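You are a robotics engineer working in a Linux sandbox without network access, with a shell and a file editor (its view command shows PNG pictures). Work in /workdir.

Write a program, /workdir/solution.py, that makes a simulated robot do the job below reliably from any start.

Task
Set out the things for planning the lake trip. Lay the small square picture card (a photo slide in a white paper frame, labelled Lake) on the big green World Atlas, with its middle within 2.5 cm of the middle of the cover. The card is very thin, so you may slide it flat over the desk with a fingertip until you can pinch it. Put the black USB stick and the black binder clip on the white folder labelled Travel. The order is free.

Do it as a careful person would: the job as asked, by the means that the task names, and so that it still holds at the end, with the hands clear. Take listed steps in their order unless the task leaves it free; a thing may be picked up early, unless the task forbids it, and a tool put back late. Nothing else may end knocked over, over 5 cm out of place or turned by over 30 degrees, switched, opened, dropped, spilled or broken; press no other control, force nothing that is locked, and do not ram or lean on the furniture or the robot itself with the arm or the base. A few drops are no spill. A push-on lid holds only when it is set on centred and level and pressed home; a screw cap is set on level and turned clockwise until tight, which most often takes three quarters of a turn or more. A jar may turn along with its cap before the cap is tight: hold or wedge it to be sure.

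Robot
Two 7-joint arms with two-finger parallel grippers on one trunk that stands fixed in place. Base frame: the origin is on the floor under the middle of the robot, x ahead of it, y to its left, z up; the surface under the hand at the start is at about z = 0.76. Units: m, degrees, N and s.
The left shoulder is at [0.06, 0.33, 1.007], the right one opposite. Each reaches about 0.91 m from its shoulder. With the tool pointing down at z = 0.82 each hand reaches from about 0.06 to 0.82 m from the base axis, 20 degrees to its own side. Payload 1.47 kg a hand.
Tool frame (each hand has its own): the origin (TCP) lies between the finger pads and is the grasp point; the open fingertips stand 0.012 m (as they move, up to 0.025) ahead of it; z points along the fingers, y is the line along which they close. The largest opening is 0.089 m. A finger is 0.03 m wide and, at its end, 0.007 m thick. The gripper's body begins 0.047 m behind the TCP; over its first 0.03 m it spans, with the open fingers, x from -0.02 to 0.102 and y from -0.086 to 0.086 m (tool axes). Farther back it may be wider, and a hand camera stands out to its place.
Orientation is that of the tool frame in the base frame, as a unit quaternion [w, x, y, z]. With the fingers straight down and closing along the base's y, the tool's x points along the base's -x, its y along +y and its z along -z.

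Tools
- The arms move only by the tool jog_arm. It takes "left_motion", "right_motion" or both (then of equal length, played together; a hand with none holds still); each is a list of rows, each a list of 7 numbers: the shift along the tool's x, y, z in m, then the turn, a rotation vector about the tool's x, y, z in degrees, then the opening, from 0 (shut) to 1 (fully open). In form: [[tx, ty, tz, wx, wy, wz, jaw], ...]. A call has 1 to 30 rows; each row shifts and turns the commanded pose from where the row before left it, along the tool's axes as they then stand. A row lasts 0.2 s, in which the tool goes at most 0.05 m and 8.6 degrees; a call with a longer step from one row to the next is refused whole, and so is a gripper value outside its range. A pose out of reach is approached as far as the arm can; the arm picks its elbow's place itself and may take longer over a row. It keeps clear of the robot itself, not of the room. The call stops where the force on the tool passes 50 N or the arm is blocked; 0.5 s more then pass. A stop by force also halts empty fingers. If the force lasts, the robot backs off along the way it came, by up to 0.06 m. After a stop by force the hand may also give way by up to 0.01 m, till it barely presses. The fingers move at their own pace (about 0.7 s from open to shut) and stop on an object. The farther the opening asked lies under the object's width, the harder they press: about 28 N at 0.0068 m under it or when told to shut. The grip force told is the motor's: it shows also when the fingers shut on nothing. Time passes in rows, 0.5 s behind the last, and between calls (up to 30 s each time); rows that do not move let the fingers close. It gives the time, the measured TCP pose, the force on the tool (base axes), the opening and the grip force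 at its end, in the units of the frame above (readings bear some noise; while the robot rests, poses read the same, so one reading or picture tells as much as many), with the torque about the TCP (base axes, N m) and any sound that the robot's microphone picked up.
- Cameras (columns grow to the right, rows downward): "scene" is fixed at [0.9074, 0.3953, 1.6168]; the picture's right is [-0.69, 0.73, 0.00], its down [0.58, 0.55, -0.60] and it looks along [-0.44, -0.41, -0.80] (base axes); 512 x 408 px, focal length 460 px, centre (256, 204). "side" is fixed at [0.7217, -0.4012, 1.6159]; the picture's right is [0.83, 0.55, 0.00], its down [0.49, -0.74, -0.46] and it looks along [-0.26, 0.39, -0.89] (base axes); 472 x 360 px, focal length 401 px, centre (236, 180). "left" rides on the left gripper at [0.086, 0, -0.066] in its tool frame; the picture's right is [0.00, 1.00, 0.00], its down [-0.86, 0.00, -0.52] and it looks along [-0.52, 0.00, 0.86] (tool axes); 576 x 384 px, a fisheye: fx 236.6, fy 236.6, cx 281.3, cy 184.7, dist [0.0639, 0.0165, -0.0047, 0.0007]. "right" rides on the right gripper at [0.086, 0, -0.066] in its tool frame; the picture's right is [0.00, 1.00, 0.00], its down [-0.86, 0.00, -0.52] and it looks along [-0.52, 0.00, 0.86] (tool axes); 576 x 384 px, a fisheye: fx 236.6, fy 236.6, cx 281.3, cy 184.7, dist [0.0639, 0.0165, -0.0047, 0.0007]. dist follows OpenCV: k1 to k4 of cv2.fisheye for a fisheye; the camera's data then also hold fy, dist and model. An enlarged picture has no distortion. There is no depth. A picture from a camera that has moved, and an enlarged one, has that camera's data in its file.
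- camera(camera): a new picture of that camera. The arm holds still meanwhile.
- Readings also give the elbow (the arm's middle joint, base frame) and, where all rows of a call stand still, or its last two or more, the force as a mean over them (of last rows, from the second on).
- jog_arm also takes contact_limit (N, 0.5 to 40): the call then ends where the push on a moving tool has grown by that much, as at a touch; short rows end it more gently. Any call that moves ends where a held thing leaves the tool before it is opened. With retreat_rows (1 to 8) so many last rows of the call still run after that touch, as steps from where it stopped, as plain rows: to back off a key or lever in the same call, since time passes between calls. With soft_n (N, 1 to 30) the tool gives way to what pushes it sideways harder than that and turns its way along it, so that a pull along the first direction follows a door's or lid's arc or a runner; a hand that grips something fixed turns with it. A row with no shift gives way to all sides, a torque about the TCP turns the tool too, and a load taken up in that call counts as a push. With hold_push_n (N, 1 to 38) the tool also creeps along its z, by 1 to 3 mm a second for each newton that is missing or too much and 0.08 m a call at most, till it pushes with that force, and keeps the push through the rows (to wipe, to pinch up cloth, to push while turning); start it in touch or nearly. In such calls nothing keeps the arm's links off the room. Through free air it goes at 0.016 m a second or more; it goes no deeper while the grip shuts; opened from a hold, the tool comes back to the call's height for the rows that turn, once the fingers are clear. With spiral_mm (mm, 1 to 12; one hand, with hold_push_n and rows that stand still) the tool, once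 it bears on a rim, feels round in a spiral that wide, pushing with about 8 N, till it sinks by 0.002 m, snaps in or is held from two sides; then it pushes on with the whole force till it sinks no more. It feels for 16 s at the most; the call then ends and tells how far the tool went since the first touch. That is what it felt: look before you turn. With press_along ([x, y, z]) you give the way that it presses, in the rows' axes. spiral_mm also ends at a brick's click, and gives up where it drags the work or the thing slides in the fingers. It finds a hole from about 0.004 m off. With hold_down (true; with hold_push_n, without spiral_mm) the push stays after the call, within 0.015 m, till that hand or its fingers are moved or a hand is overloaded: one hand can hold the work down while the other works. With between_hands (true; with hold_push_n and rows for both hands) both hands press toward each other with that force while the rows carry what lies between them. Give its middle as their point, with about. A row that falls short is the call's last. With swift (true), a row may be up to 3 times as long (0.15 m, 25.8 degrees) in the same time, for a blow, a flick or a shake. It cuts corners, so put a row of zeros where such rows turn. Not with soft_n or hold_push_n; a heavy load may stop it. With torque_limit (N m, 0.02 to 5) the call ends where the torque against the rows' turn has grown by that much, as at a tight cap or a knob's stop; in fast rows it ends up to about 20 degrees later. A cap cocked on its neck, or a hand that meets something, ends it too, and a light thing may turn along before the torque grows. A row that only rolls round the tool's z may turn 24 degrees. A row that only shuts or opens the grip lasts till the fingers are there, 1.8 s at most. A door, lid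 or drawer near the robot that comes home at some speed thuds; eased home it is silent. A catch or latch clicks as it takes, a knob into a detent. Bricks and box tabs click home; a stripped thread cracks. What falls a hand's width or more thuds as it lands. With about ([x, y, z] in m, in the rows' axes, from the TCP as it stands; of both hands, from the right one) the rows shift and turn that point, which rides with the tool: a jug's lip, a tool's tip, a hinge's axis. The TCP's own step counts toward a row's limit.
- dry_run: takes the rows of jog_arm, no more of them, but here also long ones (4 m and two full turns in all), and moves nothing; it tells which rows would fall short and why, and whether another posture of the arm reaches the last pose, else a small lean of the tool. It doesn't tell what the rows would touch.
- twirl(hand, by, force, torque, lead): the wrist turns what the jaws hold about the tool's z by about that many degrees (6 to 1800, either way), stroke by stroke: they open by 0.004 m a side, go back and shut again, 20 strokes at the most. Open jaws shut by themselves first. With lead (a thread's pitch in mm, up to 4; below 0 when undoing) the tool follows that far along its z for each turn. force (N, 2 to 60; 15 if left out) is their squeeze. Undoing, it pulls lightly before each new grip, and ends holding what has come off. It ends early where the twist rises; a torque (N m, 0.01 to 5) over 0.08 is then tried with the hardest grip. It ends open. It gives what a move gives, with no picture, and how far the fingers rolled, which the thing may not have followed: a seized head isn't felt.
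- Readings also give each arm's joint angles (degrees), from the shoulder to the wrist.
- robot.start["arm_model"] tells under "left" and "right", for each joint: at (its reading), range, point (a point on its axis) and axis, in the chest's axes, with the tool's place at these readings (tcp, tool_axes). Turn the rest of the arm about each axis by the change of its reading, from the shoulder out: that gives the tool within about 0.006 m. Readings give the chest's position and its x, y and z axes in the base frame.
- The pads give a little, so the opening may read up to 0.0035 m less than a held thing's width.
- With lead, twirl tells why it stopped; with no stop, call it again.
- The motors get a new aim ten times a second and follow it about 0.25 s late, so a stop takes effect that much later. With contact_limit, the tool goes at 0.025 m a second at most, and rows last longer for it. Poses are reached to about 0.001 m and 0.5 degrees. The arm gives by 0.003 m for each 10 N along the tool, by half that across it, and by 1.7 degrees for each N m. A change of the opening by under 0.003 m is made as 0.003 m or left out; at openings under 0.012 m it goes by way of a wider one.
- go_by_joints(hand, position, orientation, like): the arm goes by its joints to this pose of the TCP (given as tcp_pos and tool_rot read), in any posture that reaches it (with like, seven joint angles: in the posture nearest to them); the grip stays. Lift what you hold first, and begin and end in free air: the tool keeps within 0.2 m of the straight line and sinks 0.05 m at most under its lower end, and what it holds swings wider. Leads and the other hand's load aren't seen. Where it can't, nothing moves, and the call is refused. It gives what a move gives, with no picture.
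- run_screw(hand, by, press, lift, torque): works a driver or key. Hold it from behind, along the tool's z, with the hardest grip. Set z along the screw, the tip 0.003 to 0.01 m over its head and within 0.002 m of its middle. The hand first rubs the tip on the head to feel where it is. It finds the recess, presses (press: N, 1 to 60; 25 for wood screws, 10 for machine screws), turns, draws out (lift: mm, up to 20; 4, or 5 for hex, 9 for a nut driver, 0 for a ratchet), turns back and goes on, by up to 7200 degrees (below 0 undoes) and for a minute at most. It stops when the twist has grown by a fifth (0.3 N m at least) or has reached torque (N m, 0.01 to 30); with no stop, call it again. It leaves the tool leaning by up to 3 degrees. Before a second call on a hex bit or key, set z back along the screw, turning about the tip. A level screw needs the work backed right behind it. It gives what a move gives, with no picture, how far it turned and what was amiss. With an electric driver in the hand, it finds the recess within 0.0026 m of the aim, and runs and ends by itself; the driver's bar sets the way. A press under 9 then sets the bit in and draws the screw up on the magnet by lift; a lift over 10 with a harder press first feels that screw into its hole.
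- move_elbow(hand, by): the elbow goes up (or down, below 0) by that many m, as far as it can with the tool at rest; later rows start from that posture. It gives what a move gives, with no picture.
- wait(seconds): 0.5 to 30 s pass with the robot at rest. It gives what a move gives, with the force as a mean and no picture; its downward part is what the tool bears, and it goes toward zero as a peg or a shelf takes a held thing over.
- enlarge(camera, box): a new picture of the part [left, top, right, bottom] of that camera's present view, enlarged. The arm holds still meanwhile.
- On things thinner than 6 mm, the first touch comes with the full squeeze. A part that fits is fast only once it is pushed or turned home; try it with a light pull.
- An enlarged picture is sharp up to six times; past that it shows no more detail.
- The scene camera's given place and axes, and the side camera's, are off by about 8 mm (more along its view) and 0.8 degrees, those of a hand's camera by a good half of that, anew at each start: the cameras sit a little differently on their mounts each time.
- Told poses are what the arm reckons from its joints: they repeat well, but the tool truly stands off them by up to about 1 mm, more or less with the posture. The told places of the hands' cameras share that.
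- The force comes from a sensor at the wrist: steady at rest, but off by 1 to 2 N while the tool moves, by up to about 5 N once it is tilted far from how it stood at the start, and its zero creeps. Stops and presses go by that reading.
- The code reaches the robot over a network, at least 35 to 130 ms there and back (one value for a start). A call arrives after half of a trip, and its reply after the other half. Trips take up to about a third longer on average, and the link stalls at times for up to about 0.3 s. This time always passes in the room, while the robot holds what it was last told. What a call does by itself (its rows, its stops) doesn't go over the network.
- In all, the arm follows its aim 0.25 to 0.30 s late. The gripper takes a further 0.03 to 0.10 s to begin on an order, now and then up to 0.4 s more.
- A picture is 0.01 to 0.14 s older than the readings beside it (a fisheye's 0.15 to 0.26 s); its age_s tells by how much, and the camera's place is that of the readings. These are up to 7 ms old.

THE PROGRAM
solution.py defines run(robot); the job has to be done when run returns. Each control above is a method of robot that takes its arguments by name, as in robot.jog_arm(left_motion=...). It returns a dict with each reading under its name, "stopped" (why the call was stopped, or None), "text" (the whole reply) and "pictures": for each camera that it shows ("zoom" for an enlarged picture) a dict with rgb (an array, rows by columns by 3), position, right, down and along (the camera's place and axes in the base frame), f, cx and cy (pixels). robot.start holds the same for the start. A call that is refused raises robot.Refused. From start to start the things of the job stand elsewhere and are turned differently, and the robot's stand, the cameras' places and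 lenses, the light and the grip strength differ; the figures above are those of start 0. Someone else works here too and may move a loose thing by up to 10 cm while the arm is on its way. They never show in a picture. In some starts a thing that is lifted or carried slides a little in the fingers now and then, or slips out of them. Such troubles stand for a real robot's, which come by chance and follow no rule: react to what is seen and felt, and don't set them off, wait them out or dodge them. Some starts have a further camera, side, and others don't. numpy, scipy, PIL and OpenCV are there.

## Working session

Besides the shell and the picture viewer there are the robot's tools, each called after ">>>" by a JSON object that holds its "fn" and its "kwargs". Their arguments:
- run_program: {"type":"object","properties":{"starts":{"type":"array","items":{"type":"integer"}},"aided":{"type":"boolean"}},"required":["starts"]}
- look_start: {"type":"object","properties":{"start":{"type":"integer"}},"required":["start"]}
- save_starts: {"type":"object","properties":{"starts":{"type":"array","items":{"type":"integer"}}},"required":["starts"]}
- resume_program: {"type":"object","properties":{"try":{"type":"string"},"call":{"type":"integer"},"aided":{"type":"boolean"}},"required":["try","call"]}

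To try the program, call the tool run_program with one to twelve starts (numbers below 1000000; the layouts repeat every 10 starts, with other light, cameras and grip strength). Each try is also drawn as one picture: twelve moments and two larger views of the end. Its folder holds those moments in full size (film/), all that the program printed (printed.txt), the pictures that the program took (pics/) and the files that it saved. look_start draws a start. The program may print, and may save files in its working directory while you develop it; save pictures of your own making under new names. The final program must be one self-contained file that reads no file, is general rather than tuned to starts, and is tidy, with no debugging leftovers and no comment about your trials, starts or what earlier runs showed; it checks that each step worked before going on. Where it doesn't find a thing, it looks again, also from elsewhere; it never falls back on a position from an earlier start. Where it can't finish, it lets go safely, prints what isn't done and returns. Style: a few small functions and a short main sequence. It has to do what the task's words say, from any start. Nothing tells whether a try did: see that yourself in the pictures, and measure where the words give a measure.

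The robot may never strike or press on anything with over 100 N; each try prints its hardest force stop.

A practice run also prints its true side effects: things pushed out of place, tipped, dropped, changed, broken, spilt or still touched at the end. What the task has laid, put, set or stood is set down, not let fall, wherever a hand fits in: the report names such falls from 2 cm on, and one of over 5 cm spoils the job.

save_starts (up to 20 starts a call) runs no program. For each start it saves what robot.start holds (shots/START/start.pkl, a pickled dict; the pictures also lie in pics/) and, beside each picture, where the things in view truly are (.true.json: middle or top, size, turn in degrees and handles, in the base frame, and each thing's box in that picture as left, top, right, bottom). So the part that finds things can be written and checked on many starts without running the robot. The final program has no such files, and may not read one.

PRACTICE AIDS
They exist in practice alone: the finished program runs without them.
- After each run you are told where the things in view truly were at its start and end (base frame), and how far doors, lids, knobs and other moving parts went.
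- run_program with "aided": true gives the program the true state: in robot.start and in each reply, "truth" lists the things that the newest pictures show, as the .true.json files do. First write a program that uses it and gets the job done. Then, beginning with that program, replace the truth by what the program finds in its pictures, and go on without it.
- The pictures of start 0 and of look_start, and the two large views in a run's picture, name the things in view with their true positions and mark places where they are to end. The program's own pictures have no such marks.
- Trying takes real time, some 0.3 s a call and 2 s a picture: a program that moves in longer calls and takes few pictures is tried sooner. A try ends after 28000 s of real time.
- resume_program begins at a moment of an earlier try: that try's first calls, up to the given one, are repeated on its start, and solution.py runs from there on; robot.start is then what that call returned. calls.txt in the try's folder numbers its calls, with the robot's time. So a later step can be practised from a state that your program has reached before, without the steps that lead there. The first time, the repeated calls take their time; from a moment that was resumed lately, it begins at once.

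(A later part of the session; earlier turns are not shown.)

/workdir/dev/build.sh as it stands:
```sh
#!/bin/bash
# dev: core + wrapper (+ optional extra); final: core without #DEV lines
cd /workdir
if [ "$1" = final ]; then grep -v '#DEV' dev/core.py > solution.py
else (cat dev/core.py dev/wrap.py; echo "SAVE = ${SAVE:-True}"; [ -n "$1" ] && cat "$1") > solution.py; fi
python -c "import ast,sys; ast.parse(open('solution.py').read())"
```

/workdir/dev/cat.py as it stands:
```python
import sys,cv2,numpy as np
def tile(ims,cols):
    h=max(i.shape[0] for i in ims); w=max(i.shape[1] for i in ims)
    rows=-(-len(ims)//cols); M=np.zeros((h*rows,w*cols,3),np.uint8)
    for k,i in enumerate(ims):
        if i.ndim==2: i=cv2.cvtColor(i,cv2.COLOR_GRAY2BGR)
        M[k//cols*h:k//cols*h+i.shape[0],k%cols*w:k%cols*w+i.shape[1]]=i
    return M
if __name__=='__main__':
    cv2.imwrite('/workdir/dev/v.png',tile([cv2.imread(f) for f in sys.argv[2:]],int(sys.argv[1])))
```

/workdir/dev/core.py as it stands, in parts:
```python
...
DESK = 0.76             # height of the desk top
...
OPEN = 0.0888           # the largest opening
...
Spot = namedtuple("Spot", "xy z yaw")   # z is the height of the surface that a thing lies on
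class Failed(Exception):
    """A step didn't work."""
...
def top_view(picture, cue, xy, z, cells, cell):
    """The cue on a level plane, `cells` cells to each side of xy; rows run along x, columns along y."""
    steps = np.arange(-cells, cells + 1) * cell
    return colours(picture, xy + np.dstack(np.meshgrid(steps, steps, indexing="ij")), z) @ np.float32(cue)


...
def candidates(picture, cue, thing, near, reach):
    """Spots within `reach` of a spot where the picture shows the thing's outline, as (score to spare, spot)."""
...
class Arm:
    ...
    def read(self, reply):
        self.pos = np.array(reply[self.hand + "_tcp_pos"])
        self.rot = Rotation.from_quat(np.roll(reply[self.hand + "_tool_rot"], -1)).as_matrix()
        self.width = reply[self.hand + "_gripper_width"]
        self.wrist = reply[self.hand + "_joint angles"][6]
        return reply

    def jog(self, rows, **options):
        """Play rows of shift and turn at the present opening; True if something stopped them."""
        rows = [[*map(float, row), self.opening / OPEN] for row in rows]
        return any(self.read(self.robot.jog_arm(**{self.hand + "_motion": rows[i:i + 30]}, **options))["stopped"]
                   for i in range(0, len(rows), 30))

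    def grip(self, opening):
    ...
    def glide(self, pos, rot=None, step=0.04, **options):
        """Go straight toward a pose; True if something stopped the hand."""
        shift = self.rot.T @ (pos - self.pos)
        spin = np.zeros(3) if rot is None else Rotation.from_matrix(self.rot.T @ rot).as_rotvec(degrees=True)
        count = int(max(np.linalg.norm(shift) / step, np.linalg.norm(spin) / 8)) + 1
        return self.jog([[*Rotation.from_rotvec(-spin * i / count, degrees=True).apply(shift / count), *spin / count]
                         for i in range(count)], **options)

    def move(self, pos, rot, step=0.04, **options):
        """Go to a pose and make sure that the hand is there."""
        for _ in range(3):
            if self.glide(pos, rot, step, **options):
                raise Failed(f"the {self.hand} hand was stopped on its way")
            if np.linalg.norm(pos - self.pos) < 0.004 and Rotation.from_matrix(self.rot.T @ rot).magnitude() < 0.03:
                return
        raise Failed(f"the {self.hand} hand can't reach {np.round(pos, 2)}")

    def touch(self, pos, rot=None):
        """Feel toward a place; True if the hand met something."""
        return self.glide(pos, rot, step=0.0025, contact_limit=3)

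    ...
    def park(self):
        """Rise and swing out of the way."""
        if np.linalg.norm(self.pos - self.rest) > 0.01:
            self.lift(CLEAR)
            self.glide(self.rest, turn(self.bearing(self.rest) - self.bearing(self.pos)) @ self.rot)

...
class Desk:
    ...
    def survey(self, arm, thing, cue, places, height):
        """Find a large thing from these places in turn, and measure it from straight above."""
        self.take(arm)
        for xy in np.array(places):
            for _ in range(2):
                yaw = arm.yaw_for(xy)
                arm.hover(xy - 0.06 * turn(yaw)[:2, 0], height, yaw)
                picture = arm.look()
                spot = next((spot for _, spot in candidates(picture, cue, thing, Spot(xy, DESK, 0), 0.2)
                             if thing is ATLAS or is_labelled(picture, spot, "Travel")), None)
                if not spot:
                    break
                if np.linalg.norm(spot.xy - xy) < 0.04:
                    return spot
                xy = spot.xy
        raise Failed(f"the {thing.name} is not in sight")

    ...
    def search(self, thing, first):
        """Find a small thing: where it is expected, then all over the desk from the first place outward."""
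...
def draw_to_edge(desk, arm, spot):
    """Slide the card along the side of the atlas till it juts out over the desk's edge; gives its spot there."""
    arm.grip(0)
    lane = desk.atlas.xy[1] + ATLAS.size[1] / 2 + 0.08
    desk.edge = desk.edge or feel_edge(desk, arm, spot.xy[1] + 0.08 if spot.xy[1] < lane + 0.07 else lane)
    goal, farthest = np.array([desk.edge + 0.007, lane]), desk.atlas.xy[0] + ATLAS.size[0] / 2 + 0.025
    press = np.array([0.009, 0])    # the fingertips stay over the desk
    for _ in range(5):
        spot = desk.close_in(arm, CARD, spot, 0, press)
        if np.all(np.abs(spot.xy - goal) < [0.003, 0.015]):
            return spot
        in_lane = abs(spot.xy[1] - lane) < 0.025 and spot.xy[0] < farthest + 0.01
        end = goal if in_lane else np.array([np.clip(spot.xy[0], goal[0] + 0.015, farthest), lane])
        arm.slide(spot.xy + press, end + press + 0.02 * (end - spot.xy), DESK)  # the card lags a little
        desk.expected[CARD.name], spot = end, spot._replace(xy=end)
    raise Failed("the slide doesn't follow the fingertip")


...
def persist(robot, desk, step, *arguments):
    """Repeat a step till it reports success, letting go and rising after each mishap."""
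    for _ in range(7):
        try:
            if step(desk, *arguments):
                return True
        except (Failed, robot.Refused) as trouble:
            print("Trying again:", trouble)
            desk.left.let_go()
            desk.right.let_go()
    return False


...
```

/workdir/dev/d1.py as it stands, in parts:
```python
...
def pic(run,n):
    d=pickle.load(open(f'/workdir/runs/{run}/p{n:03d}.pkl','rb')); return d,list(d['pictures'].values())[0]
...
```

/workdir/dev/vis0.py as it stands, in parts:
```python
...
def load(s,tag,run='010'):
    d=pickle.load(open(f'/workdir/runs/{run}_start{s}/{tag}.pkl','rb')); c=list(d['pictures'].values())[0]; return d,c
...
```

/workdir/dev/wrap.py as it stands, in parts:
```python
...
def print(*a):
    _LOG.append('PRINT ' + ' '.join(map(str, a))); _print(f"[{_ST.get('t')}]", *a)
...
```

```bash
cd /workdir/dev; cat > f4.py <<'E'
from d1 import *
ims=[]
for n in (1,2):
    d,c=pic('015_start41',n); ims.append(c['rgb'][...,::-1])
    v=S.top_view(c,S.LESS_RED,np.array([0.42,-0.17]),0.795,190,0.0015); ims.append(np.uint8(np.clip(np.nan_to_num(v-np.nanmedian(v))*300+128,0,255)))
cv2.imwrite('v.png',tile(ims,2))
E
python f4.py
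```

```text
(no output)
```

View /workdir/dev/v.png

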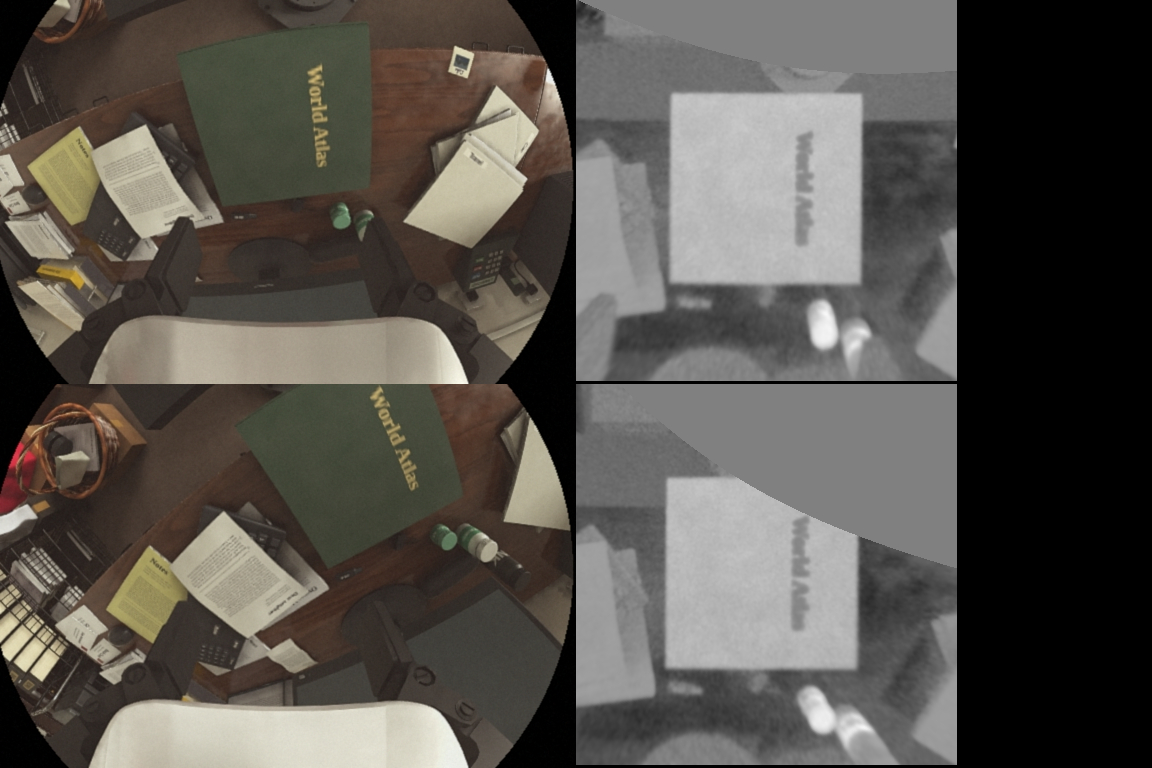

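```bash
cd /workdir/dev; cat > f5.py <<'E'
from d1 import *
import glob,json
for run in sorted(glob.glob('/workdir/runs/01[35]_*')):
    d=pickle.load(open(run+'/p001.pkl','rb')); c=list(d['pictures'].values())[0]
    out={}
    for t in sorted(d['truth'],key=lambda t:t['centre'][2]):
        if t['name'] in('book','photo slide','usb stick','binder clip','file folder'): out[t['name']]=t['size']
    print(run[-11:],list(out.values()),c['f'],c.get('fy'),c['cx'],c['cy'],np.round(c['dist'],3),c['rgb'].shape)
E
python f5.py
```

```text
013_start31 [[0.05, 0.05, 0.001], [0.058, 0.018, 0.009], [0.298, 0.232, 0.009], [0.032, 0.053, 0.017], [0.3, 0.3, 0.035]] 236.6 236.6 281.3 184.7 [ 0.064  0.016 -0.005  0.001] (384, 576, 3)
013_start32 [[0.05, 0.05, 0.001], [0.058, 0.018, 0.009], [0.298, 0.232, 0.009], [0.032, 0.053, 0.017], [0.3, 0.3, 0.035]] 236.6 236.6 281.3 184.7 [ 0.064  0.016 -0.005  0.001] (384, 576, 3)
013_start34 [[0.05, 0.05, 0.001], [0.058, 0.018, 0.009], [0.298, 0.232, 0.009], [0.032, 0.053, 0.017], [0.3, 0.3, 0.035]] 236.6 236.6 281.3 184.7 [ 0.064  0.016 -0.005  0.001] (384, 576, 3)
013_start36 [[0.05, 0.05, 0.001], [0.058, 0.018, 0.009], [0.298, 0.232, 0.009], [0.032, 0.053, 0.017], [0.3, 0.3, 0.035]] 236.6 236.6 281.3 184.7 [ 0.064  0.016 -0.005  0.001] (384, 576, 3)
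013_start38 [[0.05, 0.05, 0.001], [0.058, 0.018, 0.009], [0.298, 0.232, 0.009], [0.032, 0.053, 0.017], [0.3, 0.3, 0.035]] 236.6 236.6 281.3 184.7 [ 0.064  0.016 -0.005  0.001] (384, 576, 3)
/015_start0 [[0.05, 0.05, 0.001], [0.058, 0.018, 0.009], [0.298, 0.232, 0.009], [0.032, 0.053, 0.017], [0.3, 0.3, 0.035]] 236.6 236.6 281.3 184.7 [ 0.064  0.016 -0.005  0.001] (384, 576, 3)
015_start32 [[0.05, 0.05, 0.001], [0.058, 0.018, 0.009], [0.298, 0.232, 0.009], [0.032, 0.053, 0.017], [0.3, 0.3, 0.035]] 236.6 236.6 281.3 184.7 [ 0.064  0.016 -0.005  0.001] (384, 576, 3)
015_start33 [[0.05, 0.05, 0.001], [0.058, 0.018, 0.009], [0.298, 0.232, 0.009], [0.032, 0.053, 0.017], [0.3, 0.3, 0.035]] 236.6 236.6 281.3 184.7 [ 0.064  0.016 -0.005  0.001] (384, 576, 3)
015_start35 [[0.05, 0.05, 0.001], [0.058, 0.018, 0.009], [0.298, 0.232, 0.009], [0.032, 0.053, 0.017], [0.3, 0.3, 0.035]] 236.6 236.6 281.3 184.7 [ 0.064  0.016 -0.005  0.001] (384, 576, 3)
015_start36 [[0.05, 0.05, 0.001], [0.058, 0.018, 0.009], [0.298, 0.232, 0.009], [0.032, 0.053, 0.017], [0.3, 0.3, 0.035]] 236.6 236.6 281.3 184.7 [ 0.064  0.016 -0.005  0.001] (384, 576, 3)
015_start39 [[0.05, 0.05, 0.001], [0.058, 0.018, 0.009], [0.298, 0.232, 0.009], [0.032, 0.053, 0.017], [0.3, 0.3, 0.035]] 236.6 236.6 281.3 184.7 [ 0.064  0.016 -0.005  0.001] (384, 576, 3)
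/015_start4 [[0.05, 0.05, 0.001], [0.058, 0.018, 0.009], [0.298, 0.232, 0.009], [0.032, 0.053, 0.017], [0.3, 0.3, 0.035]] 236.6 236.6 281.3 184.7 [ 0.064  0.016 -0.005  0.001] (384, 576, 3)
015_start41 [[0.05, 0.05, 0.001], [0.058, 0.018, 0.009], [0.298, 0.232, 0.009], [0.032, 0.053, 0.017], [0.3, 0.3, 0.035]] 236.6 236.6 281.3 184.7 [ 0.064  0.016 -0.005  0.001] (384, 576, 3)
015_start48 [[0.05, 0.05, 0.001], [0.058, 0.018, 0.009], [0.298, 0.232, 0.009], [0.032, 0.053, 0.017], [0.3, 0.3, 0.035]] 236.6 236.6 281.3 184.7 [ 0.064  0.016 -0.005  0.001] (384, 576, 3)
/015_start7 [[0.05, 0.05, 0.001], [0.058, 0.018, 0.009], [0.298, 0.232, 0.009], [0.032, 0.053, 0.017], [0.3, 0.3, 0.035]] 236.6 236.6 281.3 184.7 [ 0.064  0.016 -0.005  0.001] (384, 576, 3)
```

```bash
cd /workdir/dev; cat > st.py <<'E'
import re,sys,glob,numpy as np
np.set_printoptions(precision=1,suppress=True,linewidth=170)
arr=lambda s:np.array(s.split(),float)
for f in sorted(sum([glob.glob(f'/workdir/runs/{a}/log.txt') for a in sys.argv[1:]],[])):
    L=open(f).read().split('\n'); card=None; drag=None; out=[]
    for l in L:
        m=re.search(r'Lake slide score=(\S+) xy=\[(.*?)\].*yaw=(\S+) ERR=\[(.*?)\]',l)
        if m:
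            new=arr(m[2])*1000-arr(m[4])
            if drag is not None and card is not None: out.append(f"f{drag[1]-drag[0]} lag{drag[1]-drag[0]-(new-card)}")
            card=new; drag=None
        m=re.search(r' (touch<slide|slide<draw_to_edge) p=\[(.*?)\]',l)
        if m and card is not None:
            p=arr(m[2])[:2]*1000
            if m[1]=='touch<slide': drag=[p,p]
            else: drag[1]=p
    print(f.split('/')[-2],' | '.join(out))
E
python st.py '015_*'; cat > sc.py <<'E'
import re,sys,glob,numpy as np,collections
arr=lambda s:np.array(s.split(),float)
D=collections.defaultdict(list)
for f in sorted(sum([glob.glob(f'/workdir/runs/{a}/log.txt') for a in sys.argv[1:]],[])):
    L=open(f).read().split('\n')
    for i,l in enumerate(L):
        m=re.search(r'LOC (\S+) (.*?)( \(weak\))? score=(\S+) xy=\[(.*?)\] z=(\S+) yaw=(\S+) ERR=\[(.*?)\] (\S+)',l)
        if m:
            e=np.linalg.norm(arr(m[8])); true=e<(15 if 'as' in m[2] or 'fold' in m[2] else 4)
            b=re.search(r'black \[(.*?)\]',L[i+1])
            D[m[2],m[6],true].append((float(m[4]),e,f.split('/')[-2],m[1],arr(b[1]) if b else None))
for k in sorted(D):
    v=D[k]; s=np.array([x[0] for x in v]); w=v[s.argmin() if k[2] else s.argmax()]
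    B=np.array([x[4] for x in v if x[4] is not None])
    print(k,len(v),'score',np.round(np.percentile(s,[0,10,50,90,100]),2),'err',np.round(np.percentile([x[1] for x in v],[50,100]),1) if k[2] else '',w[2:4],(B.min(0),B.max(0)) if len(B) and k[2] else '')
E
python sc.py '013_*' '015_*'
```

```text
015_start0 f[-109.8   18.7] lag[-0.8  0.7]
015_start32 f[-177.3  -13.9] lag[-6.3  1.1] | f[-2.   0.5] lag[ 2.  -0.5]
015_start33 f[-109.    -0.6] lag[-1.   0.4]
015_start35 f[-133.    2.] lag[-3.  1.] | f[-1.8  0.8] lag[-1.8  0.8] | f[-1.4  0.7] lag[ 0.6 -0.3]
015_start36 f[-125.7   -1.6] lag[-2.7  0.4]
015_start39 f[-1.2 28.1] lag[ 0.8 -1.9] | f[-180.3   -1.8] lag[-3.3 -0.8] | f[0. 0.] lag[ -8. -33.]
015_start4 f[-19.1  -1.8] lag[0.9 0.1]
015_start41 
015_start48 f[-28.3   1.1] lag[ 0.7 -0.9]
015_start7 f[-241.2   -1.5] lag[-5.2  0.5]
('Lake slide', '0.760', np.True_) 51 score [0.86 0.88 0.91 0.93 0.93] err [1.1 2.1] ('015_start32', 'pic31') 
('Lake slide', '0.795', np.True_) 28 score [0.88 0.9  0.91 0.92 0.92] err [0.9 2.2] ('015_start39', 'pic29') 
('Travel folder', '0.760', np.False_) 105 score [0.22 0.27 0.29 0.37 0.42] err  ('013_start34', 'pic12') 
('Travel folder', '0.760', np.True_) 56 score [0.47 0.49 0.54 0.6  0.63] err [ 7.6 11.9] ('013_start32', 'pic38') 
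('USB stick', '0.760', np.False_) 36 score [0.31 0.32 0.38 0.46 0.53] err  ('013_start38', 'pic21') 
('USB stick', '0.760', np.True_) 27 score [0.57 0.64 0.73 0.77 0.81] err [1.1 2.7] ('015_start32', 'pic12') (array([-0.27,  0.09,  0.07]), array([0.09, 0.18, 0.32]))
('USB stick', '0.795', np.False_) 32 score [0.3  0.37 0.43 0.48 0.51] err  ('015_start32', 'pic19') 
('USB stick', '0.795', np.True_) 34 score [0.55 0.6  0.76 0.79 0.8 ] err [1.1 3.3] ('015_start33', 'pic17') (array([-0.29,  0.13,  0.12]), array([-0.07,  0.19,  0.51]))
('USB stick', '0.803', np.False_) 32 score [0.37 0.4  0.55 0.62 0.65] err  ('015_start7', 'pic30') 
('USB stick', '0.803', np.True_) 26 score [0.63 0.68 0.72 0.76 0.81] err [0.9 2.4] ('015_start36', 'pic28') (array([-1.1 ,  0.23,  0.34]), array([-0.95,  0.3 ,  0.59]))
('World Atlas', '0.760', np.False_) 13 score [0.3  0.3  0.31 0.4  0.41] err  ('015_start41', 'pic12') 
('World Atlas', '0.760', np.True_) 78 score [0.39 0.41 0.76 0.8  0.82] err [ 3.9 14.5] ('015_start41', 'pic15') 
('binder clip', '0.760', np.False_) 41 score [0.32 0.34 0.4  0.43 0.63] err  ('015_start48', 'pic18') 
('binder clip', '0.760', np.True_) 31 score [0.47 0.53 0.57 0.62 0.66] err [1.1 3.6] ('015_start7', 'pic18') (array([-0.29,  0.06,  0.07]), array([0.14, 0.15, 0.27]))
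('binder clip', '0.795', np.False_) 53 score [0.3  0.36 0.41 0.44 0.46] err  ('013_start31', 'pic23') 
('binder clip', '0.795', np.True_) 27 score [0.44 0.54 0.59 0.66 0.7 ] err [1.3 2.7] ('013_start31', 'pic23') (array([-0.24,  0.09,  0.13]), array([0.05, 0.19, 0.38]))
('binder clip', '0.803', np.False_) 26 score [0.43 0.44 0.45 0.46 0.46] err  ('013_start31', 'pic33') 
('binder clip', '0.803', np.True_) 26 score [0.56 0.62 0.64 0.66 0.67] err [1.5 3.6] ('015_start7', 'pic22') (array([-1.03,  0.24,  0.09]), array([-0.77,  0.32,  0.28]))
```

```bash
cd /workdir; sed -n '/grip<pinch<advance_to_atlas.*w=0.001/,$p' runs/015_start39/log.txt | head -32 | cut -c1-170; grep -B3 -A8 "pic18" runs/015_start48/log.txt | cut -c1-150|head -30;  grep -A3 "pic30" runs/015_start7/log.txt | cut -c1-150 | head -20
```

```text
151 t=290.6 L grip<pinch<advance_to_atlas p=[0.3391 0.0154 0.7695] F=[-3.8 -5.4  2.4] w=0.0016 q=[20, 30, 4, 157, 135, 83, 84]
152 t=291.5 L lay_down<advance_to_atlas p=[0.3473 0.015  0.7868] F=[-3.7 -5.2  1.8] w=0.0013 q=[20, 25, 5, 158, 135, 80, 87]
153 t=293.0 L lay_down<advance_to_atlas p=[0.3899 0.0158 0.8407] F=[-2.4 -3.3  1.4] w=0.0013 q=[24, 3, 7, 148, 108, 39, 124]
154 t=294.5 L lay_down<advance_to_atlas p=[0.4181 0.0157 0.8647] F=[-1.2 -1.9  1.1] w=0.0013 q=[24, 6, 5, 135, 62, 43, 151]
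155 t=297.4 L lay_down<advance_to_atlas p=[ 0.4465 -0.1989  0.8646] F=[-0.5 -0.6  0.6] w=0.0016 q=[37, 42, 9, 81, 34, 61, 166]
156 t=300.1 L touch<lay_down p=[ 0.4462 -0.1994  0.8389] F=[-0.7 -0.6  0.9] w=0.0 q=[37, 44, 9, 81, 35, 59, 164] STOP stopped in row 11 (left hand): the held thing left t
157 t=301.4 L grip<lay_down<advance_to_atlas p=[ 0.4462 -0.1995  0.8386] F=[-0.7 -0.5  0.9] w=0.0452 q=[37, 44, 9, 81, 35, 59, 164]
158 t=302.7 L grip<lay_down<advance_to_atlas p=[ 0.4462 -0.1995  0.8386] F=[-0.8 -0.6  0.8] w=0.0799 q=[37, 44, 9, 81, 35, 59, 164]
159 t=304.4 L lay_down<advance_to_atlas p=[ 0.4776 -0.1609  0.8794] F=[-0.9 -0.7  0.6] w=0.0799 q=[33, 40, 8, 80, 34, 66, 163]
160 t=305.6 L lift<park p=[ 0.4782 -0.1613  0.9297] F=[-0.7 -0.7  1.1] w=0.0799 q=[33, 38, 7, 76, 33, 71, 167]
161 t=309.3 L park<take p=[0.3994 0.4203 1.0301] F=[-1.5 -2.6  0.7] w=0.0799 q=[-6, -26, -26, 134, 25, 75, 167]
162 t=311.2 R move<hover p=[ 0.4647 -0.2224  0.9296] F=[0.5 0.6 0. ] w=0.0481 q=[6, -7, 9, 131, 1, 56, 149]
   LOC pic28 Lake slide score=0.92 xy=[ 0.459  -0.2542] z=0.795 yaw=4 ERR=[0.  1.8] 0
165 t=313.9 R grip<advance_to_atlas p=[ 0.4643 -0.223   0.9294] F=[ 0.4  0.1 -0.4] w=0.0 q=[6, -7, 9, 131, 1, 56, 149]
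166 t=314.9 R move<hover p=[ 0.4597 -0.2539  0.9297] F=[0.7 0.3 0.3] w=0.0 q=[4, -9, 7, 134, 1, 56, 149]
167 t=318.0 R move<hover p=[ 0.4589 -0.2545  0.8698] F=[ 0.6  0.4 -0.2] w=0.0 q=[4, -4, 7, 139, 0, 45, 150]
   LOC pic29 Lake slide score=0.88 xy=[ 0.459  -0.2546] z=0.795 yaw=4 ERR=[0.  1.4] 0
170 t=324.5 R touch<slide p=[ 0.4596 -0.2543  0.8206] F=[0.7 0.8 0.6] w=0.0 q=[4, 2, 7, 141, -1, 36, 151] STOP stopped in row 23 (right hand): the force on the tool chang
171 t=325.9 R slide<advance_to_atlas p=[ 0.46   -0.2542  0.8204] F=[-1.7  0.   6.9] w=0.0 q=[4, 2, 7, 141, -1, 36, 151]
172 t=328.4 R slide<advance_to_atlas p=[ 0.4686 -0.222   0.8205] F=[ 0.2 -2.1  7.7] w=0.0 q=[6, 5, 9, 138, -2, 36, 156]
173 t=330.1 R lift<slide p=[ 0.4665 -0.2209  0.829 ] F=[0.2 0.5 0.2] w=0.0 q=[6, 4, 9, 138, -2, 38, 156]
174 t=331.4 R move<hover p=[ 0.4681 -0.2211  0.9303] F=[ 0.9  0.1 -0.5] w=0.0 q=[6, -7, 9, 130, 2, 56, 149]
   LOC pic30 Lake slide score=0.91 xy=[ 0.4673 -0.2219] z=0.795 yaw=4 ERR=[0.3 1.1] 0
177 t=334.5 R move<hover p=[ 0.4259 -0.2636  1.0996] F=[ 0.6  0.6 -0.3] w=0.0 q=[3, -20, 6, 116, 2, 85, 143]
   LOC pic31 World Atlas score=0.70 xy=[ 0.4695 -0.222 ] z=0.760 yaw=-0 ERR=[-0.5 -2. ] -0
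180 t=337.7 R park<take p=[ 0.4003 -0.4201  1.0306] F=[0.6 0.3 0.1] w=0.0 q=[-9, -25, -4, 130, -2, 75, 147]
181 t=339.1 L swing<home<hover p=[0.4006 0.4203 1.0299] F=[ 0.  -0.3 -0.1] w=0.0799 q=[-16, -25, 1, 131, 0, 74, 147]
182 t=341.5 L move<hover p=[0.6467 0.2441 1.0499] F=[ 0.4 -0.2 -0.1] w=0.0799 q=[-1, 25, 13, 70, -6, 86, 150]
   LOC pic32 Travel folder score=0.51 xy=[0.689  0.2065] z=0.760 yaw=60 ERR=[-11.    4.5] 2
   label [0.85 0.02]
185 t=344.8 L move<hover p=[0.6908 0.2396 0.9291] F=[-0.1 -0.1 -0.5] w=0.0799 q=[1, 36, 11, 74, -7, 71, 153]
   LOC pic33 USB stick score=0.68 xy=[0.6902 0.2402] z=0.803 yaw=20 ERR=[-0.3 -0.2] -2
   LOC pic17 binder clip score=0.44 xy=[0.7011 0.2487] z=0.803 yaw=115 ERR=[ 46.6 474.3] 95
75 t=117.6 L park<take p=[0.4015 0.4207 1.0296] F=[0.  0.5 0.2] w=0.0339 q=[-27, -25, 10, 130, 4, 74, -154]
76 t=119.8 R move<hover p=[ 0.6689 -0.2716  0.9593] F=[0.2 0.1 0.8] w=0.0339 q=[2, 29, 4, 79, -2, 73, -148]
   LOC pic18 binder clip score=0.63 xy=[ 0.6585 -0.2244] z=0.760 yaw=20 ERR=[4.1 1.2] 0
   black [-0.28  0.09  0.14]
   LOC pic18 USB stick (weak) score=0.44 xy=[ 0.6585 -0.2293] z=0.760 yaw=108 ERR=[ -34.  -475.6] -5
79 t=122.9 R grip<advance_to_folder p=[ 0.6681 -0.2712  0.9581] F=[-0.2 -0.1  0.3] w=0.0409 q=[2, 29, 4, 80, -2, 72, -148]
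80 t=126.0 R park<home p=[ 0.4016 -0.421   1.0301] F=[-0.2 -0.3  0.4] w=0.0409 q=[-9, -24, -5, 130, -2, 74, -148]
81 t=132.7 R swing<home<hover p=[ 0.4008 -0.4194  1.0298] F=[-0.4 -0.3  0. ] w=0.0409 q=[-17, -25, 2, 130, 1, 74, 160]
82 t=135.9 R move<hover p=[ 0.6565 -0.2248  0.9312] F=[ 0.1 -0.5  0.2] w=0.0409 q=[-1, 29, 14, 85, -8, 68, 174]
83 t=141.1 R move<hover p=[ 0.6587 -0.2242  0.8334] F=[-0.2 -0.1  0.3] w=0.0409 q=[0, 35, 12, 91, -9, 55, 175]
   LOC pic19 binder clip score=0.66 xy=[ 0.6557 -0.2251] z=0.760 yaw=19 ERR=[1.3 0.5] -1
   black [-0.22  0.13  0.2 ]
   LOC pic19 USB stick (weak) score=0.41 xy=[ 0.6606 -0.2279] z=0.760 yaw=292 ERR=[ -31.9 -474.2] -1
   LOC pic30 binder clip score=0.64 xy=[0.6997 0.1615] z=0.803 yaw=19 ERR=[2.6 2.1] 3
   black [-0.92  0.27  0.14]
   LOC pic30 USB stick score=0.65 xy=[0.7015 0.1566] z=0.803 yaw=287 ERR=[  3.  -85.7] -95
174 t=313.5 L park<take p=[0.4005 0.4191 1.0285] F=[ 0.3 -0.2  0. ] w=0.0802 q=[-14, -25, 0, 131, 0, 74, 150]
175 t=316.1 R move<hover p=[ 0.4741 -0.229   0.9309] F=[ 0.2 -0.1  0. ] w=0.0479 q=[1, -6, 13, 130, 2, 56, -151]
   LOC pic31 Lake slide score=0.91 xy=[ 0.4742 -0.2283] z=0.795 yaw=116 ERR=[ 0.2 -0.3] 0
```

```bash
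cd /workdir; python - <<'E'
p='dev/core.py'; s=open(p).read()
def rep(a,b):
    global s
    assert s.count(a)==1,(s.count(a),a); s=s.replace(a,b)
rep('''                spot = next((spot for _, spot in candidates(picture, cue, thing, Spot(xy, DESK, 0), 0.2)
                             if''','''                spot = next((spot for z in DESK + np.array([0, -0.012, 0.012, -0.024, 0.024])    # the camera may be off
                             for _, spot in candidates(picture, cue, thing, Spot(xy, z, 0), 0.2)
                             if''')
rep('''        """Play rows of shift and turn at the present opening; True if something stopped them."""
        rows = [[*map(float, row), self.opening / OPEN] for row in rows]
        return any(self.read(self.robot.jog_arm(**{self.hand + "_motion": rows[i:i + 30]}, **options))["stopped"]
                   for i in range(0, len(rows), 30))
''','''        """Play rows of shift and turn at the present opening; gives the reason if something stopped them."""
        rows = [[*map(float, row), self.opening / OPEN] for row in rows]
        for i in range(0, len(rows), 30):
            stopped = self.read(self.robot.jog_arm(**{self.hand + "_motion": rows[i:i + 30]}, **options))["stopped"]
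            if stopped:
                return stopped
''')
rep('"""Go straight toward a pose; True if something stopped the hand."""','"""Go straight toward a pose; gives the reason if something stopped the hand."""')
rep('''            if self.glide(pos, rot, step, **options):
                raise Failed(f"the {self.hand} hand was stopped on its way")
''','''            stopped = self.glide(pos, rot, step, **options)
            if stopped:
                raise Failed(stopped.split(";")[0])
''')
rep("        return self.glide(pos, rot, step=0.0025, contact_limit=3)","        return bool(self.glide(pos, rot, step=0.0025, contact_limit=3))")
rep("np.array([desk.edge + 0.007, lane])","np.array([desk.edge + 0.0065, lane])")
rep("        if np.all(np.abs(spot.xy - goal) < [0.003, 0.015]):","        if spot.xy[0] < goal[0] + 0.004 and abs(spot.xy[1] - lane) < 0.025:")
rep("for _ in range(7):","for _ in range(10):")
open(p,'w').write(s)
E
cat > dev/x2.py <<'E'

def _run(robot):
    desk = Desk(robot)
    persist(robot, desk, get_ready)
    print(persist(robot, desk, advance_to_atlas))
    desk.left.park(); desk.right.park()
E
dev/build.sh dev/x2.py
```

```text
(no output)
```

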